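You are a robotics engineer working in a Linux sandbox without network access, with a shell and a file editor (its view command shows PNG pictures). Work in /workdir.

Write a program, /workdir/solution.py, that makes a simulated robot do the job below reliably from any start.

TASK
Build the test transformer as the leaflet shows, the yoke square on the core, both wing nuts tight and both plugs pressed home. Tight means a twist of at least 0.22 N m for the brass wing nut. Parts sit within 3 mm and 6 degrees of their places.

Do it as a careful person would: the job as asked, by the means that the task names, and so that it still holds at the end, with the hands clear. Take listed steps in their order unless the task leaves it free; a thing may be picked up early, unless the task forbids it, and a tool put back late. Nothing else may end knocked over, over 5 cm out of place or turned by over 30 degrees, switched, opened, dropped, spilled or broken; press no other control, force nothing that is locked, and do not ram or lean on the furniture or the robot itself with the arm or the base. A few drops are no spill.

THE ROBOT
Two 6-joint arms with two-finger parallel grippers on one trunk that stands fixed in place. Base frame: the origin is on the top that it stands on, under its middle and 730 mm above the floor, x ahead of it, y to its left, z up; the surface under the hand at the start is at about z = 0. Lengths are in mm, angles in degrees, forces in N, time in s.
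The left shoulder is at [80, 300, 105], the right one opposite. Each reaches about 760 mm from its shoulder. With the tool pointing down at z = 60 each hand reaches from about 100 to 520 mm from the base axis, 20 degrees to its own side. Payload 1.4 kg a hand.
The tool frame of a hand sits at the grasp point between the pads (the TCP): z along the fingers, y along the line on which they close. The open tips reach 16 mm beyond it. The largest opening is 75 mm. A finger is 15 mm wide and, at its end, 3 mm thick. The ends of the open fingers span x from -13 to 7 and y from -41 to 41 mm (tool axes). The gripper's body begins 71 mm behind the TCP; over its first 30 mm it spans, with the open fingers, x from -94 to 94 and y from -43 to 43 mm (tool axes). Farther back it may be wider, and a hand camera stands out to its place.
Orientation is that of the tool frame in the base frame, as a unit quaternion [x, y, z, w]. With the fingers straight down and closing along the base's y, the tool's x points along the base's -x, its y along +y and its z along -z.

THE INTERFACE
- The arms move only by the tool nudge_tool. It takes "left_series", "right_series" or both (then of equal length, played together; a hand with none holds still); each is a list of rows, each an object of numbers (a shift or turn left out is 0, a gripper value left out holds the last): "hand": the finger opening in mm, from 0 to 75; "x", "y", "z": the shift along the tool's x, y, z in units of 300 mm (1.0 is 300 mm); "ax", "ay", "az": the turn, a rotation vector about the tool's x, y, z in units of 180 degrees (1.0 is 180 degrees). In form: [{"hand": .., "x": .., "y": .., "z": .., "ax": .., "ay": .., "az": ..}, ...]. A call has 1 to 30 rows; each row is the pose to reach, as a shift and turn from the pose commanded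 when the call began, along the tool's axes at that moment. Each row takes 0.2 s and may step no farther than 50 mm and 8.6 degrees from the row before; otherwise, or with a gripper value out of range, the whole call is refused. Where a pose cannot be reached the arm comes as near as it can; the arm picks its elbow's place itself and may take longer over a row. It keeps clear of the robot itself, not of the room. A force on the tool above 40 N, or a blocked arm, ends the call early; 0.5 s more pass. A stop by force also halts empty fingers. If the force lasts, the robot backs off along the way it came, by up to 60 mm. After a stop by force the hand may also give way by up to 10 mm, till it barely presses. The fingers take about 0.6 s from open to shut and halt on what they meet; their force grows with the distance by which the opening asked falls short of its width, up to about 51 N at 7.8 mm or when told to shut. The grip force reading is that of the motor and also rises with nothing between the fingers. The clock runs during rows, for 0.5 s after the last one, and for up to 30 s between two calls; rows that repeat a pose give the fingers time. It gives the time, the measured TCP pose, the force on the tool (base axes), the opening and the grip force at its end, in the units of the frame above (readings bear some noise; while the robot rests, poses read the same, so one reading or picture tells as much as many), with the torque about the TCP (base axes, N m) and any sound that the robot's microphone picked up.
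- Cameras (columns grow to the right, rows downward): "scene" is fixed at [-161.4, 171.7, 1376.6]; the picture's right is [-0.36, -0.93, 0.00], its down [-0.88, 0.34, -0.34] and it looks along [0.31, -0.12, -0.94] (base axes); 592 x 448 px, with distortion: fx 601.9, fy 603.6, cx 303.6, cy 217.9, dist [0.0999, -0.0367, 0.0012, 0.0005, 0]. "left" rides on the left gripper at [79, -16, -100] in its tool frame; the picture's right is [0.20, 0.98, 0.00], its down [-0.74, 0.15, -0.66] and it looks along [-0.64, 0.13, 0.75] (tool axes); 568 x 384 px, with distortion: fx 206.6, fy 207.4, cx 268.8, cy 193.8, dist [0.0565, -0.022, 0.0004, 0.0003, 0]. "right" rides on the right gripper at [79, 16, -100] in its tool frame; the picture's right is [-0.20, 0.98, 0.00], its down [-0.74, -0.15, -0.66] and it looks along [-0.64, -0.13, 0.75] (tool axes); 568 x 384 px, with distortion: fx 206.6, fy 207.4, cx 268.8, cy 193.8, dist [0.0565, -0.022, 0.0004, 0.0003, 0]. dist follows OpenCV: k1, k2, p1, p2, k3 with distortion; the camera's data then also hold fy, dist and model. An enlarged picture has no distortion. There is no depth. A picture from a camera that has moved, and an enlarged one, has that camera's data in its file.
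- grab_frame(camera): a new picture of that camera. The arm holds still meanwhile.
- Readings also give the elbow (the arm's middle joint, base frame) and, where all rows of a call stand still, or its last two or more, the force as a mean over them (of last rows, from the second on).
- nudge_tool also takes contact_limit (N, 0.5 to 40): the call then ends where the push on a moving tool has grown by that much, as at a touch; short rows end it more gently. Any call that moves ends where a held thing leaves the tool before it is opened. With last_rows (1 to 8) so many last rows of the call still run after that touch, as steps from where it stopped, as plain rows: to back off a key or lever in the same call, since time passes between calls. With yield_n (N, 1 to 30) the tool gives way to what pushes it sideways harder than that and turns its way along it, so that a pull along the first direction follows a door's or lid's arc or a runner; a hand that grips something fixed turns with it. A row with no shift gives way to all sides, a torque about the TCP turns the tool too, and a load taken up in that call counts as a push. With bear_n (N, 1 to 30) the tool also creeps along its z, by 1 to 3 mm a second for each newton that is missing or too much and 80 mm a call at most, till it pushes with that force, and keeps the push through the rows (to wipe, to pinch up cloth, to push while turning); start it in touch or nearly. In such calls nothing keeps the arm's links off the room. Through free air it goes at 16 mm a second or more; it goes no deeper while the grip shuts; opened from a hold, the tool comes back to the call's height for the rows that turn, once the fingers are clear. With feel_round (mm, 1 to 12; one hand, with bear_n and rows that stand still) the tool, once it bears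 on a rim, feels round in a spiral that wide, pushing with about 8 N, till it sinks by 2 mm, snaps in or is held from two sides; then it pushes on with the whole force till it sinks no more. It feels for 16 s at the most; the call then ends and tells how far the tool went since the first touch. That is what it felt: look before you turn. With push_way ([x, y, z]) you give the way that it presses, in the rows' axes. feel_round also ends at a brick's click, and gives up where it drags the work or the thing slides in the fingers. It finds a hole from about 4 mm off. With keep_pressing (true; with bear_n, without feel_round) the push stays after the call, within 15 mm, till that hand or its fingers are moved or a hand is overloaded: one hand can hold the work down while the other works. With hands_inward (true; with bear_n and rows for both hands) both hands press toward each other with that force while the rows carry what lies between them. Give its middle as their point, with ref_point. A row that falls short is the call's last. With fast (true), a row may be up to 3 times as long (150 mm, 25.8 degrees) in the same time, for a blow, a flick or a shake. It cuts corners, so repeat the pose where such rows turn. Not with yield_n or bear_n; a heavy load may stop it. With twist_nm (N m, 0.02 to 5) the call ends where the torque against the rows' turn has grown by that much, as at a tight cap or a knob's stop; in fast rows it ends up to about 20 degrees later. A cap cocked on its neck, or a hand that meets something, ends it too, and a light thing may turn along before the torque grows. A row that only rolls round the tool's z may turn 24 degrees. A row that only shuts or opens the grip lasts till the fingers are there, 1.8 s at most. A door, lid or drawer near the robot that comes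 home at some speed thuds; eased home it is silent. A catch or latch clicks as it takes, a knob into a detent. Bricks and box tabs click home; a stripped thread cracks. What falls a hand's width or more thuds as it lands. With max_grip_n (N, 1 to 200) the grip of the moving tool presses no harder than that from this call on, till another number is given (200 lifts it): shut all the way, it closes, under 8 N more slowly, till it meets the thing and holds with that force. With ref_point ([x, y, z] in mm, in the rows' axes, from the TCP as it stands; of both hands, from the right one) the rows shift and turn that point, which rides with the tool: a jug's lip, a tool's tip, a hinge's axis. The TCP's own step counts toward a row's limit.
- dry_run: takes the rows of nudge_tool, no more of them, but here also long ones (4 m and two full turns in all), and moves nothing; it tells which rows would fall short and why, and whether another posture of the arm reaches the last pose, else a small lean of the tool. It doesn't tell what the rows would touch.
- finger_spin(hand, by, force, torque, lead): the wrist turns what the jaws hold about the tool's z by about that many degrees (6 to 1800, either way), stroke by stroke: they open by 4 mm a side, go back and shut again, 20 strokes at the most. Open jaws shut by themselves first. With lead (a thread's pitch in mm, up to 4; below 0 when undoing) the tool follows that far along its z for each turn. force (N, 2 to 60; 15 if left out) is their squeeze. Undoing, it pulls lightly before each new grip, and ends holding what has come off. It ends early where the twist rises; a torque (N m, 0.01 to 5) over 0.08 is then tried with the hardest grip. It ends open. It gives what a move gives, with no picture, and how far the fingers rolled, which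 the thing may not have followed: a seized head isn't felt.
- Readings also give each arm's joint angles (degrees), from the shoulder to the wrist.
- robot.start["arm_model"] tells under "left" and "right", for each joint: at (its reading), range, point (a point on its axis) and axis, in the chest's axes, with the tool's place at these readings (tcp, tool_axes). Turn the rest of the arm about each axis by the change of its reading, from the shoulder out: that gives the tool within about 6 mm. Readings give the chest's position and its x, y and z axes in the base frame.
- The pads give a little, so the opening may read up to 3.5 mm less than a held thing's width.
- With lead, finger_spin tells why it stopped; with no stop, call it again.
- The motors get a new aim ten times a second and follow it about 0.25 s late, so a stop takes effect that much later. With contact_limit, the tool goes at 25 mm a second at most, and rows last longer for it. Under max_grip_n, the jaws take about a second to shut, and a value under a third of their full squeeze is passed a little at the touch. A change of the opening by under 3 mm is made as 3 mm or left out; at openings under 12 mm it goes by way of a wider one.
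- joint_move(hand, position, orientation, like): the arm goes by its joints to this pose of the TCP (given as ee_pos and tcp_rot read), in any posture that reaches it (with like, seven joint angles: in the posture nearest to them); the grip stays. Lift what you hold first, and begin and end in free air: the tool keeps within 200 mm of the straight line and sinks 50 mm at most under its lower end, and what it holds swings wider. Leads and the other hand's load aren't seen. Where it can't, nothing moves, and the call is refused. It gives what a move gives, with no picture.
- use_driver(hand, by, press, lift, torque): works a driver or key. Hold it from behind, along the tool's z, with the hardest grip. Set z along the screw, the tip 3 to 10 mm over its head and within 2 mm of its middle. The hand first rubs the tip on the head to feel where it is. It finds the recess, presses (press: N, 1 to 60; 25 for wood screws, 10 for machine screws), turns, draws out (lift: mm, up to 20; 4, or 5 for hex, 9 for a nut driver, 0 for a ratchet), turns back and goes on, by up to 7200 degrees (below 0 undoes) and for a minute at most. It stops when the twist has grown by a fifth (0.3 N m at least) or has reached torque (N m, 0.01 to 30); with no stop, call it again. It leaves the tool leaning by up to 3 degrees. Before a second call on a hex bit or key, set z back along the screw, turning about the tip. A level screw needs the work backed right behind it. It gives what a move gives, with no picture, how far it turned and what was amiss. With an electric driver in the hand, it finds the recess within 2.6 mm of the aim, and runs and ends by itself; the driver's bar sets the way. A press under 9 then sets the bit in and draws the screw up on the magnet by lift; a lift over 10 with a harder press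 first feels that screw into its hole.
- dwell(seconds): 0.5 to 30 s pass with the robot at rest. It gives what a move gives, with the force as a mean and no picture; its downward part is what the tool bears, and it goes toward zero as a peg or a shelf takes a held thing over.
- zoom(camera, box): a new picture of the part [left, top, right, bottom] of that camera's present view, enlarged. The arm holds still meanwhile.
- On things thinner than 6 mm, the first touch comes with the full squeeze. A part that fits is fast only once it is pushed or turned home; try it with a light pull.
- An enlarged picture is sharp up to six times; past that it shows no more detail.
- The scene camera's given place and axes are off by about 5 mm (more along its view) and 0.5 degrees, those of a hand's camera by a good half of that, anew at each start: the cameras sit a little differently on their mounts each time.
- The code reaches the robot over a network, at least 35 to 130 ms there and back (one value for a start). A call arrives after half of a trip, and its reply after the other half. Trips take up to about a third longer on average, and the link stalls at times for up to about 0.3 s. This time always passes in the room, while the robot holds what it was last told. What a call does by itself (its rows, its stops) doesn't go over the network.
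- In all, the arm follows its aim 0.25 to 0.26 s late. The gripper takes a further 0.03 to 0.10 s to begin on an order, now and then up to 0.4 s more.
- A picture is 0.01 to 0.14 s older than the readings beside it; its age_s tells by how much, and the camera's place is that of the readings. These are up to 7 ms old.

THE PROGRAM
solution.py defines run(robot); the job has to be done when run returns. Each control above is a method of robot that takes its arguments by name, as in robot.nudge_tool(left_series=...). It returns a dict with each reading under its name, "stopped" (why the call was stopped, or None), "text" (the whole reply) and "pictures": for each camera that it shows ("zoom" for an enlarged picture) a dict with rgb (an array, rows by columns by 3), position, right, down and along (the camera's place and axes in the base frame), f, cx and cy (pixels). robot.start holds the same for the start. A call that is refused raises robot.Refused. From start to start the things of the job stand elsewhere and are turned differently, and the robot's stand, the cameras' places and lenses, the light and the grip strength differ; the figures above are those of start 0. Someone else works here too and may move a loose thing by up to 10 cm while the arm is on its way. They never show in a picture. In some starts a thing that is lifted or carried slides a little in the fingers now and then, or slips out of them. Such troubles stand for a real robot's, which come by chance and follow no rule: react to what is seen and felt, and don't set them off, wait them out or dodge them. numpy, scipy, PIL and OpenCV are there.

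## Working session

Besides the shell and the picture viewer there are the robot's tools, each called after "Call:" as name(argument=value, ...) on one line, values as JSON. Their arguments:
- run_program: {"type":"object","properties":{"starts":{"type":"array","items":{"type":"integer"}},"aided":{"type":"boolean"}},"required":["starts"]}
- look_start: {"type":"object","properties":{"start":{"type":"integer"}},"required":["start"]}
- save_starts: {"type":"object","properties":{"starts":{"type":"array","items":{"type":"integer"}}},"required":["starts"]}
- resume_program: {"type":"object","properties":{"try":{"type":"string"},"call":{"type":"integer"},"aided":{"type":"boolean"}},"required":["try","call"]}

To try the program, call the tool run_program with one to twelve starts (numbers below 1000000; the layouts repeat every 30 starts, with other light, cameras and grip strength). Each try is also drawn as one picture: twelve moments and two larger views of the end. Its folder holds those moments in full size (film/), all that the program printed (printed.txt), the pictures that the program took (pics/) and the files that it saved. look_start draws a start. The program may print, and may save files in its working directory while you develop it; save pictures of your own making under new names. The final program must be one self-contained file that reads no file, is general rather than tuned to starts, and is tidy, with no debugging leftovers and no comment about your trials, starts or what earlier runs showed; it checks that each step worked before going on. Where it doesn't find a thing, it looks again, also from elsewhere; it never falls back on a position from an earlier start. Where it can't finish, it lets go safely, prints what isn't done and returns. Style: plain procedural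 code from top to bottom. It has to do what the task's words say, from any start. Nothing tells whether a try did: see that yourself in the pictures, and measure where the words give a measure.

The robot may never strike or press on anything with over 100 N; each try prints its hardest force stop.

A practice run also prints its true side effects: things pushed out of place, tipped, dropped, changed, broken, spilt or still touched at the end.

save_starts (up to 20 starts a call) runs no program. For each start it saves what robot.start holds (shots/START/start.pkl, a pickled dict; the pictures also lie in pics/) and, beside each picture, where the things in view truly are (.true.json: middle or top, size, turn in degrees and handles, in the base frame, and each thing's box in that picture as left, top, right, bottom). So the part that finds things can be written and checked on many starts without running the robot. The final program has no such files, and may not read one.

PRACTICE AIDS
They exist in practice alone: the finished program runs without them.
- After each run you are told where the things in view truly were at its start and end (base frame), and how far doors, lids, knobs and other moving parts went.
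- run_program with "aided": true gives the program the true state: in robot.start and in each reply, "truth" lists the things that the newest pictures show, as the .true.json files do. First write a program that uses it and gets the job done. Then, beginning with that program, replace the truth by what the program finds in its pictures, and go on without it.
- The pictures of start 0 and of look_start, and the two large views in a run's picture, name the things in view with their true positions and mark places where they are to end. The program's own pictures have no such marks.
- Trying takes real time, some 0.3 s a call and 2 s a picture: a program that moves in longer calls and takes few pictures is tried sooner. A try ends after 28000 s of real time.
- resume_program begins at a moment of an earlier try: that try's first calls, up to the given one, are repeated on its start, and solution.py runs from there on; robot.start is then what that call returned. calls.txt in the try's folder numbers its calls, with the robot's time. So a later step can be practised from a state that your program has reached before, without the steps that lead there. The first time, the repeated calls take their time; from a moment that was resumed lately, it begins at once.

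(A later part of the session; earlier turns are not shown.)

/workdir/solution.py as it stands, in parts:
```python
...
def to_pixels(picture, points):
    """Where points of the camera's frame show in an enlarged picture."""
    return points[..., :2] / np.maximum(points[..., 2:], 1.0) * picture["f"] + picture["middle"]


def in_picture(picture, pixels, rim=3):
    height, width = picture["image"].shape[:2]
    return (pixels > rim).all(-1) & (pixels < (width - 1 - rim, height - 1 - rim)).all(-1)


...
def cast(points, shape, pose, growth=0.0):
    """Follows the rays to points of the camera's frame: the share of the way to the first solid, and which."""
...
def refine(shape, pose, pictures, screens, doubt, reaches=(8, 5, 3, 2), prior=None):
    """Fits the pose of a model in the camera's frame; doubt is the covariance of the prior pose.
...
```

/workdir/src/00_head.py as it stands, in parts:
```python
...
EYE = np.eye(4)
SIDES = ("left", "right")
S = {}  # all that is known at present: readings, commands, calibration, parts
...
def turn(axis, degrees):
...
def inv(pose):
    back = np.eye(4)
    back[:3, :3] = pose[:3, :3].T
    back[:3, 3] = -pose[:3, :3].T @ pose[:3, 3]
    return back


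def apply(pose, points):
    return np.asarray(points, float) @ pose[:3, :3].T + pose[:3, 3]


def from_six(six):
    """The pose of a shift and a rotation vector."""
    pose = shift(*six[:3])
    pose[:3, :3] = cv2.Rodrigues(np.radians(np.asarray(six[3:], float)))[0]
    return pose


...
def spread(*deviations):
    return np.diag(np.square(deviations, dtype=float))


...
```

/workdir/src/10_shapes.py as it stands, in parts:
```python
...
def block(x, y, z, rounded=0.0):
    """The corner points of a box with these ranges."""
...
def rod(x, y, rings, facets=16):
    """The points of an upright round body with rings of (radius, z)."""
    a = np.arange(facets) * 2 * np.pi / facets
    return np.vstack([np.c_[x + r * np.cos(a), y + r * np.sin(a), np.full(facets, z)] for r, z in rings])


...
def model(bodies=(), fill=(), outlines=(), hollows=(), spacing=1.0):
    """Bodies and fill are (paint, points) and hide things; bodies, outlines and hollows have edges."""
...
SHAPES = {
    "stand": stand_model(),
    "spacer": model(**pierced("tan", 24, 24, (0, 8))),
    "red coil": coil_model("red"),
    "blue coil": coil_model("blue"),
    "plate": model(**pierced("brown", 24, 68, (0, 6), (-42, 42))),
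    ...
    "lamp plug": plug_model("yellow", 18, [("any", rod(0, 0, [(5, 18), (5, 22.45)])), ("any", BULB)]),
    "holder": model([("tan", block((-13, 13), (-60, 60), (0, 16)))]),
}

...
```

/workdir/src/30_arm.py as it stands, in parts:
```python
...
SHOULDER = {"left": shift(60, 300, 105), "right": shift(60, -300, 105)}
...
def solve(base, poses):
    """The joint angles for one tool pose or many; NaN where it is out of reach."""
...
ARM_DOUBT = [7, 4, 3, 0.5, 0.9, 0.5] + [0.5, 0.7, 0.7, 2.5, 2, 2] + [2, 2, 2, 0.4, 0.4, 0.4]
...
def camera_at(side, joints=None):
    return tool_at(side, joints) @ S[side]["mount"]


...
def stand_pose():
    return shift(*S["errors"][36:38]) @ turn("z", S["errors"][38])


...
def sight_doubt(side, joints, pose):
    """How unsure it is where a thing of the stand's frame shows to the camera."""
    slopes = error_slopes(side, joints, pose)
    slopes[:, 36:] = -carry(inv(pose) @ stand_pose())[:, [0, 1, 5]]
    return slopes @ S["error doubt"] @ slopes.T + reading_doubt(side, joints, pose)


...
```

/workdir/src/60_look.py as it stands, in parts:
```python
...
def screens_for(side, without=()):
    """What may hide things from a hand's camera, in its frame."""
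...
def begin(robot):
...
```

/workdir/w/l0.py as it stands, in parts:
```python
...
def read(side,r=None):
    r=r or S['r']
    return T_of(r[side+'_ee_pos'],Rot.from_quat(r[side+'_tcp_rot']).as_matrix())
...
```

View /workdir/w/a.png

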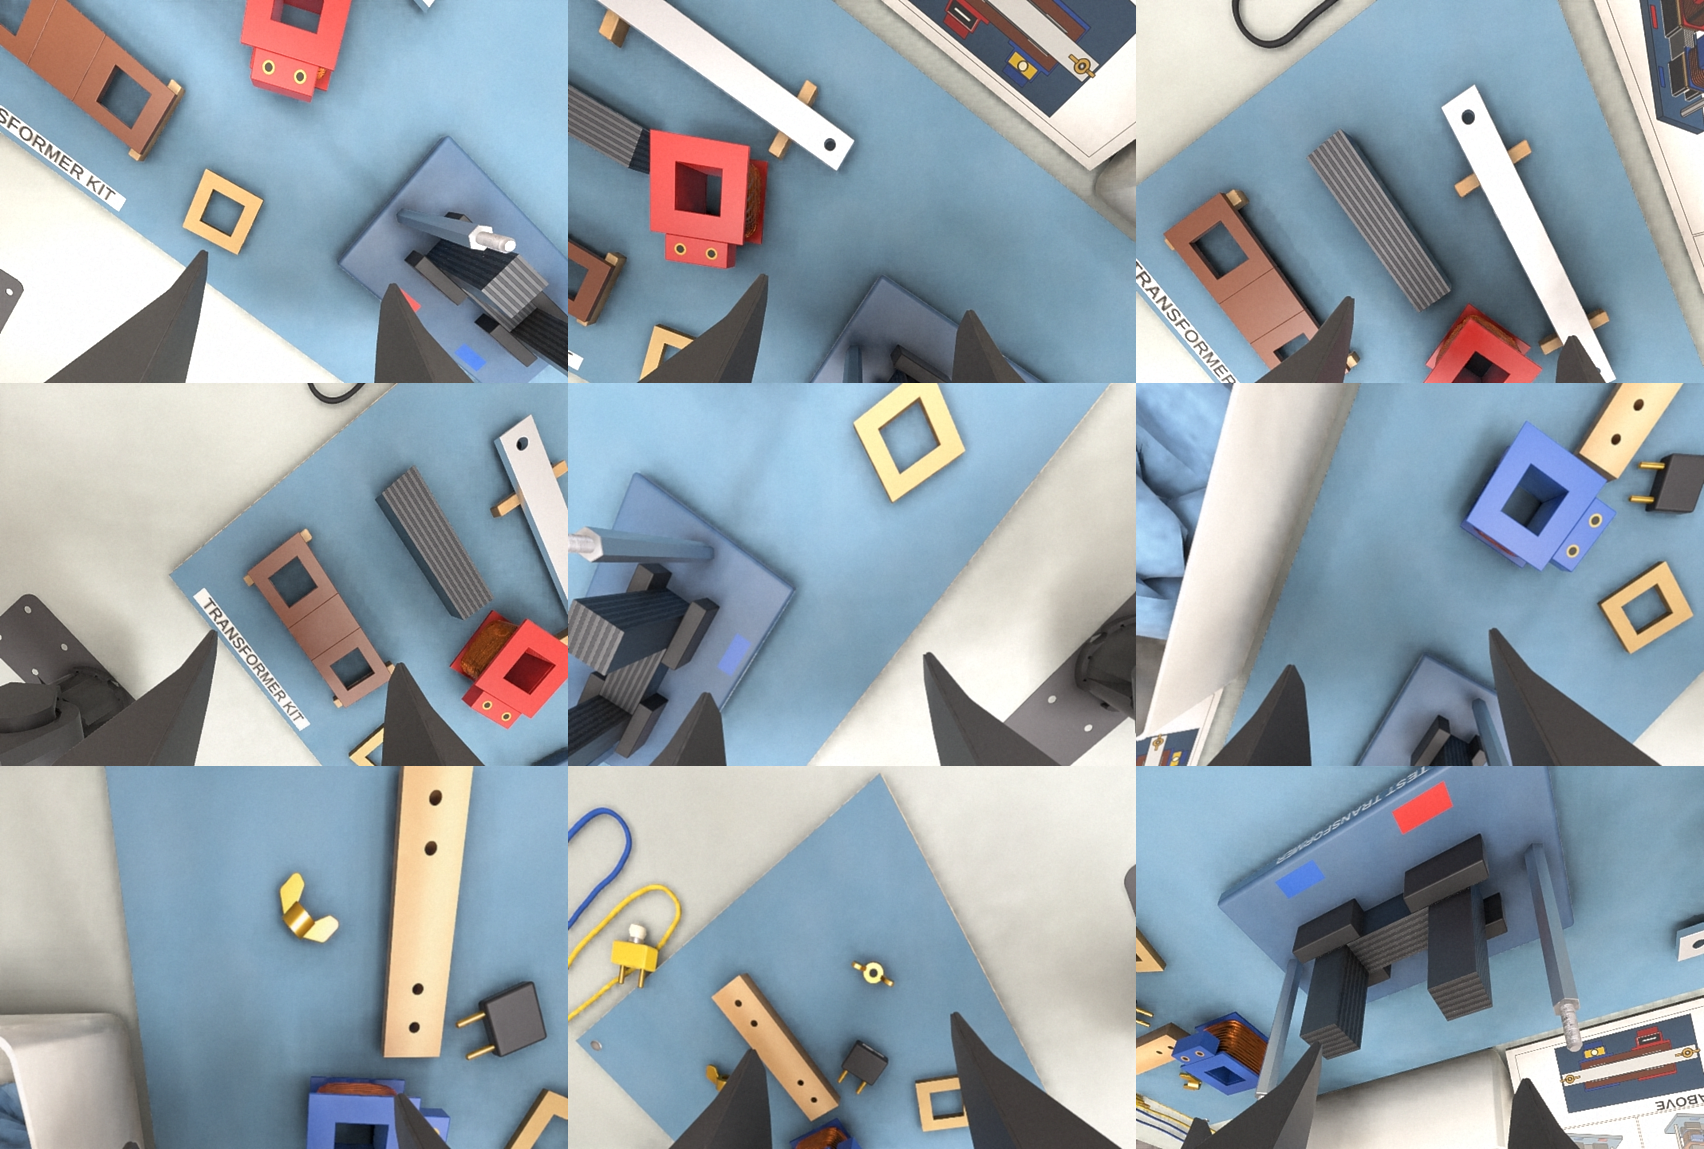

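```bash
cd /workdir && cat w/fit_more.py; cat > w/fit_h.py <<'E'
import sys; sys.path.insert(0,'/workdir/w')
from dev import *
G=pickle.load(open('w/gather.pkl','rb'))
hs=[g for g in G if g['kind']=='holder']
# measure top face by colour on plane z=26
for g in hs[:10]:
    p=load(g['file']);cam=g['world']@inv(g['pose']);off=offset(g['n'])
    xs=np.arange(-40,40,.25);ys=np.arange(-90,90,.25)
    X,Y=np.meshgrid(xs,ys);P=np.stack([X+370+off[0],Y-325+off[1],np.full(X.shape,26.)],-1)
    px=to_pixels(p,apply(inv(cam),P));im=cv2.remap(p['rgb'],px.astype(np.float32),None,cv2.INTER_CUBIC)
    g['im']=im
tile([g['im'] for g in hs[:10]],5,'w/a.png')
E
python3 w/fit_h.py
```

```text
import sys; sys.path.insert(0,'/workdir/w')
from dev import *
O=pickle.load(open('w/gather.pkl','rb'))
def run_(kind,build,names,x0,fixed,thr,sd,reach=8):
    V=[dict(pic=load(o['file']),pose=o['pose'],screens=o['screens'],doubt=spread(*sd)) for o in O if o['kind']==kind and o['met']>thr][:14]
    x=fit_dims(build,names.split(),x0,V,rounds=5,fixed=fixed,reach=reach,verbose=False);x=fit_dims(build,names.split(),x,V,rounds=4,fixed=fixed)
    m=build(*x);return [overlay(v['pic'],[(m,v['pose'])],v['screens'],1) for v in V[:2]]
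ims=run_('holder',lambda x,y,h:model([('tan',block((-x,x),(-y,y),(0,h)))]),'x y h',[13,62,16],(),.55,(2,2,.05,.02,.02,1))
def sup(base):
    def b(x,y0,y1): return model([('tan',block((-x,x),(s*y0,s*y1),(-12,-.2))) for s in(1,-1)]+[('tan',base)])
    return b
ims+=run_('plate',sup(block((-24,24),(-68,68),(0,6))),'x y0 y1',[30,58,66],(),.85,(.1,.1,.1,.1,.1,.1))
ims+=run_('bar',sup(block((-11,11),(-102,102),(0,8))),'x y0 y1',[25,56,64],(),.85,(.1,.1,.1,.1,.1,.1))
tile(ims,3,'w/a.png')
for kind in ('spacer','red coil','blue coil','plate','yoke','bar','lamp plug','bridging plug'):
    z=np.array([o['world'][2,3] for o in O if o['kind']==kind and o['met']>.7]);print(kind,len(z),np.median(z).round(2),z.std().round(2))
```

View /workdir/w/a.png

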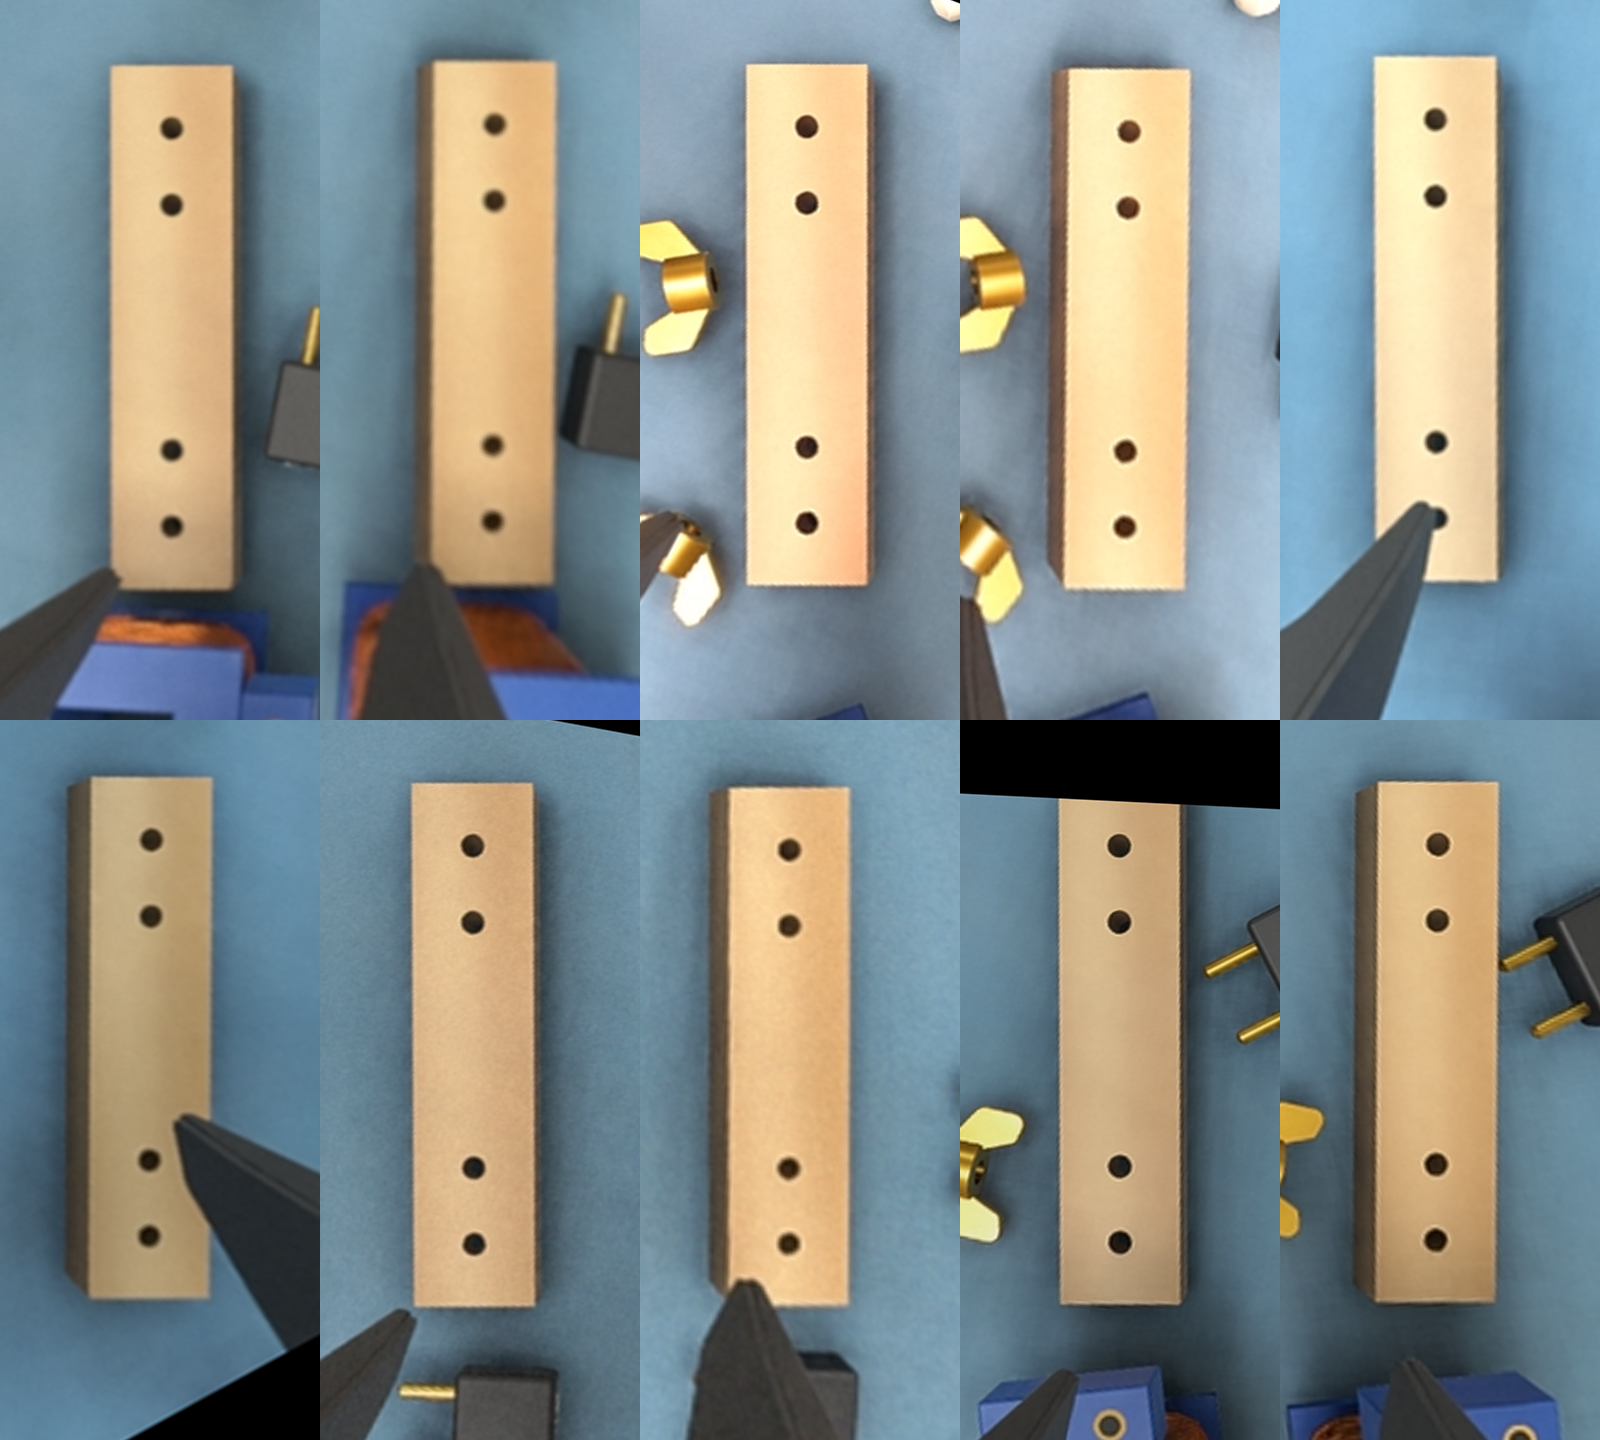

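```bash
cd /workdir && python3 - <<'E'
import re
s=open('src/10_shapes.py').read()
s=s.replace('''    "holder": model([("tan", block((-13, 13), (-60, 60), (0, 16)))]),
''','''    "holder": model([("tan", block((-15, 15), (-65, 65), (0, 16)))],
                    hollows=[rod(0, y, [(2.7, 15), (2.7, 16)]) for y in (-49.5, -30.5, 30.5, 49.5)]),
    "plate rack": model([("tan", block((-30, 30), (s * 59.4, s * 67), (0, 11.8))) for s in (1, -1)]),
    "bar rack": model([("tan", block((-24.6, 24.6), (s * 56.2, s * 63.6), (0, 11.8))) for s in (1, -1)]),
''')
open('src/10_shapes.py','w').write(s)
E
cat > src/25_paint.py <<'E'
# ---------------------------------------------------------------- finding things by their paints

# The ranges of log(red / green), log(blue / green) and log(brightness), each against the mat's.
PAINTS = {"red": ((0.6, 9), (-0.35, 0.1), (-9, 9)), "blue": ((-0.5, 0.25), (0.2, 0.9), (-9, 9)),
          "brass": ((0.2, 0.65), (-9, -0.22), (-9, 9)), "brown": ((0.38, 0.7), (-0.38, -0.13), (-0.7, 0.2)),
          "dark": ((0.05, 0.33), (-0.2, 0.02), (-9, -0.25)), "tan": ((0.3, 0.52), (-0.58, -0.25), (-0.7, 0.5)),
          "yellow": ((0.22, 0.5), (-9, -0.6), (-0.4, 0.6)), "steel": ((0.15, 0.33), (-0.2, -0.05), (0.05, 9)),
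          "slate": ((-0.03, 0.12), (0.07, 0.14), (-0.5, 0.3))}


def paint_map(picture, paint):
    """How much each pixel of a picture, at half its size, looks like a paint."""
    if "tints" not in picture:
        logs = np.log(picture["image"][::2, ::2] + 6)
        tint = np.dstack([logs[..., 0] - logs[..., 1], logs[..., 2] - logs[..., 1], logs.max(-1)])
        mat = (np.abs(tint[..., :2] - (-0.3, 0.15)) < (0.2, 0.17)).all(-1) & (tint[..., 2] > 4.3)
        picture["tints"] = tint - (np.median(tint[mat], axis=0) if mat.mean() > 0.03 else (-0.25, 0.12, 5.1))
    if paint not in picture:
        low, high = np.array(PAINTS[paint]).T
        beyond = np.maximum(np.maximum(low - picture["tints"], picture["tints"] - high), 0) / (0.045, 0.045, 0.15)
        picture[paint] = np.exp(-0.5 * (beyond ** 2).sum(-1))
    return picture[paint]


def depth_map(picture, screens):
    """How far the nearest of the screens is from the camera, at a quarter of the picture's size."""
    height, width = picture["image"].shape[:2]
    pixels = np.stack(np.meshgrid(np.arange(0, width, 4), np.arange(0, height, 4)), -1)
    rays = np.c_[((pixels - picture["middle"]) / picture["f"]).reshape(-1, 2), np.ones(pixels.size // 2)]
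    depths = [cast(rays, shape, pose, growth + 0.5)[0] for shape, pose, growth in screens]
    return np.min([np.full(len(rays), np.inf), *depths], axis=0).reshape(pixels.shape[:2])


def look_up(values, pixels, step):
    cells = np.clip(np.rint(pixels / step).astype(int), 0, np.array(values.shape[::-1]) - 1)
    return values[cells[..., 1], cells[..., 0]]


def swatch(shape, pose, across=20):
    """Points that show on a model at this pose, with their paints, and points just around it, with none."""
    growth = 2 + 0.04 * np.ptp(shape["corners"], axis=0).min()
    corners = apply(pose, shape["corners"] + growth * np.sign(shape["corners"] - shape["corners"].mean(0)))
    middle, size, angle = cv2.minAreaRect((corners[:, :2] / np.maximum(corners[:, 2:], 20)).astype(np.float32))
    step = np.sqrt(size[0] * size[1]) / across
    grid = np.stack(np.meshgrid(*[np.arange(step / 2, s, step) - s / 2 for s in size]), -1).reshape(-1, 2)
    rays = np.c_[grid @ turn("z", -angle)[:2, :2] + middle, np.ones(len(grid))]
    shares, solids = cast(rays, shape, pose)
    shares[solids < 0] = cast(rays[solids < 0], shape, pose, growth)[0]
    hit = np.isfinite(shares)
    return apply(inv(pose), rays[hit] * shares[hit, None]), np.array([*shape["paints"], ""])[solids[hit]]


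def likeness(shape, poses, picture, depths, across=20):
    """For like poses of a model: how well its paints show in the picture, and how much of it is in view."""
    points, paints = swatch(shape, poses[0], across)
    points = points @ poses[:, :3, :3].transpose(0, 2, 1) + poses[:, None, :3, 3]
    pixels = to_pixels(picture, points)
    inside, nearest = in_picture(picture, pixels, 0), look_up(depths, pixels, 4)
    seen, total, weight = inside & (nearest > points[..., 2] - 2), 0.0, 1e-9
    for paint in PAINTS.keys() & set(paints):
        own = paints == paint
        share = seen[:, own] / np.sqrt(own.sum())
        total = total + (share * look_up(paint_map(picture, paint), pixels[:, own], 2)).sum(1)
        weight = weight + share.sum(1) + 0.05 * np.sqrt(own.sum())
    rim = paints == ""
    free = (inside & np.isinf(nearest))[:, rim]
    spill = (free * look_up(paint_map(picture, shape["paints"][0]), pixels[:, rim], 2)).sum(1) / (free.sum(1) + 2)
    return total / weight - 0.6 * spill, seen[:, ~rim].mean(1)


def scatter(pose, sixes):
    poses = np.tile(EYE, (len(sixes), 1, 1))
    poses[:, :3, :3], poses[:, :3, 3] = Rotation.from_rotvec(np.radians(sixes[:, 3:])).as_matrix(), sixes[:, :3]
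    return pose @ poses


def align_paints(shape, pose, picture, depths, doubt):
    """The pose, within the doubt, at which a model's paints show best."""
    random, stiffness = np.random.default_rng(1), np.linalg.inv(doubt)
    mean, width = np.zeros(6), 1.5 * doubt
    for _ in range(6):
        sixes = np.vstack([mean, random.multivariate_normal(mean, width, 300, method="eigh")])
        score = likeness(shape, scatter(pose, sixes), picture, depths, 28)[0]
        best = sixes[np.argsort(0.004 * ((sixes @ stiffness) * sixes).sum(1) - score)[:25]]
        mean, width = best.mean(0), 0.8 * np.cov(best.T) + 0.2 * width
    return pose @ from_six(mean)


def judge(fit, shape, picture, depths):
    """Adds to a fit how much of the model is in view, and its worth from 0 to 1."""
    like, seen = likeness(shape, fit["pose"][None], picture, depths, 28)
    return dict(fit, seen=seen[0], like=like[0], worth=fit["met"] * np.clip(like[0] + 0.35, 0, 1) * min(1, fit["count"] / 30))


def match(shape, pose, picture, screens, doubt, good=0.75):
    """Fits a model that is near this pose: by its edges, and unless that is good, by its paints first."""
    depths, fits = depth_map(picture, screens), []
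    random = np.random.default_rng(2)
    for attempt in range(7):
        if attempt == 1:
            aligned = align_paints(shape, pose, picture, depths, doubt)
        first = pose if attempt == 0 else aligned
        if attempt > 1:
            first = first @ from_six(0.35 * random.multivariate_normal(np.zeros(6), doubt, method="eigh"))
        reaches = (8, 5, 3, 2) if attempt == 1 else (16, 11, 8, 5, 3, 2)
        fits.append(judge(refine(shape, first, [picture], screens, doubt, reaches, pose), shape, picture, depths))
        if fits[-1]["worth"] > good + 0.1 - 0.03 * attempt:
            break
    return max(fits, key=lambda fit: fit["worth"])
E
cat > w/t4.py <<'E'
import sys; sys.path.insert(0,'/workdir/w')
from dev import *
import types,time
for n in (1,2,3,4,6,7,10,12,13,17,20,24):
    st=start_of(n);begin(types.SimpleNamespace(start=st));S['errors'][36:38]=offset(n)+(345,0)+np.random.randn(2)*10;S['error doubt']=spread(*ARM_DOUBT,*ARM_DOUBT,12,12,2)
    Z=shots(f'runs/008_start{n}');line='';t=time.time()
    for side in SIDES:
        for z in [z for z in Z if z[2]=='stand' and z[1]==side]:
            p=load(z[0]);q=S[side]['joints']=solve(SHOULDER[side],p['cam']@inv(S[side]['read mount']))
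            D=sight_doubt(side,q,stand_pose());scr=screens_for(side,['stand'])
            b=match(SHAPES['stand'],inv(camera_at(side))@stand_pose(),p,scr,D)
            line+=' | %.2f %.2f %.2f'%(b['met'],b['like'],b['seen'])
    print(n,line,'%.1f'%(time.time()-t))
E
python3 w/t4.py
```

```text
1  | 0.88 0.69 0.55 | 0.87 0.74 1.00 | 0.89 0.64 0.38 | 0.88 0.68 0.66 | 0.90 0.75 1.00 | 0.56 0.62 0.49 1.1
2  | 0.89 0.74 0.68 | 0.90 0.72 0.99 | 0.82 0.71 0.46 | 0.89 0.74 0.81 | 0.92 0.73 1.00 | 0.90 0.63 0.47 1.0
3  | 0.88 0.67 0.72 | 0.90 0.75 0.97 | 0.82 0.68 0.49 | 0.88 0.68 0.84 | 0.91 0.70 0.99 | 0.88 0.63 0.65 0.9
4  | 0.87 0.68 0.66 | 0.90 0.72 1.00 | 0.88 0.62 0.46 | 0.90 0.70 0.63 | 0.92 0.76 0.98 | 0.71 0.61 0.44 0.8
6  | 0.88 0.73 0.72 | 0.90 0.71 1.00 | 0.87 0.74 0.46 | 0.92 0.71 0.73 | 0.92 0.70 1.00 | 0.86 0.63 0.47 0.7
7  | 0.89 0.72 0.74 | 0.92 0.76 0.93 | 0.81 0.70 0.52 | 0.43 0.66 0.66 | 0.83 0.74 0.96 | 0.34 0.55 0.41 1.2
10  | 0.92 0.68 0.85 | 0.92 0.71 0.99 | 0.83 0.65 0.62 | 0.90 0.67 0.65 | 0.89 0.71 0.77 | 0.91 0.63 0.55 0.7
12  | 0.92 0.74 0.87 | 0.90 0.74 0.91 | 0.89 0.72 0.78 | 0.86 0.71 0.75 | 0.91 0.73 0.98 | 0.92 0.64 0.44 0.8
13  | 0.91 0.72 0.88 | 0.89 0.73 1.00 | 0.91 0.65 0.65 | 0.89 0.69 0.78 | 0.91 0.75 0.98 | 0.80 0.71 0.51 1.1
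17  | 0.85 0.68 0.81 | 0.88 0.70 1.00 | 0.83 0.60 0.63 | 0.84 0.66 0.71 | 0.89 0.72 1.00 | 0.87 0.58 0.48 1.0
20  | 0.91 0.75 0.94 | 0.93 0.68 0.98 | 0.84 0.71 0.78 | 0.86 0.70 0.88 | 0.90 0.70 0.92 | 0.86 0.68 0.78 1.0
24  | 0.87 0.71 0.71 | 0.90 0.76 0.95 | 0.84 0.68 0.47 | 0.87 0.68 0.83 | 0.86 0.73 0.91 | 0.82 0.70 0.74 1.0
```

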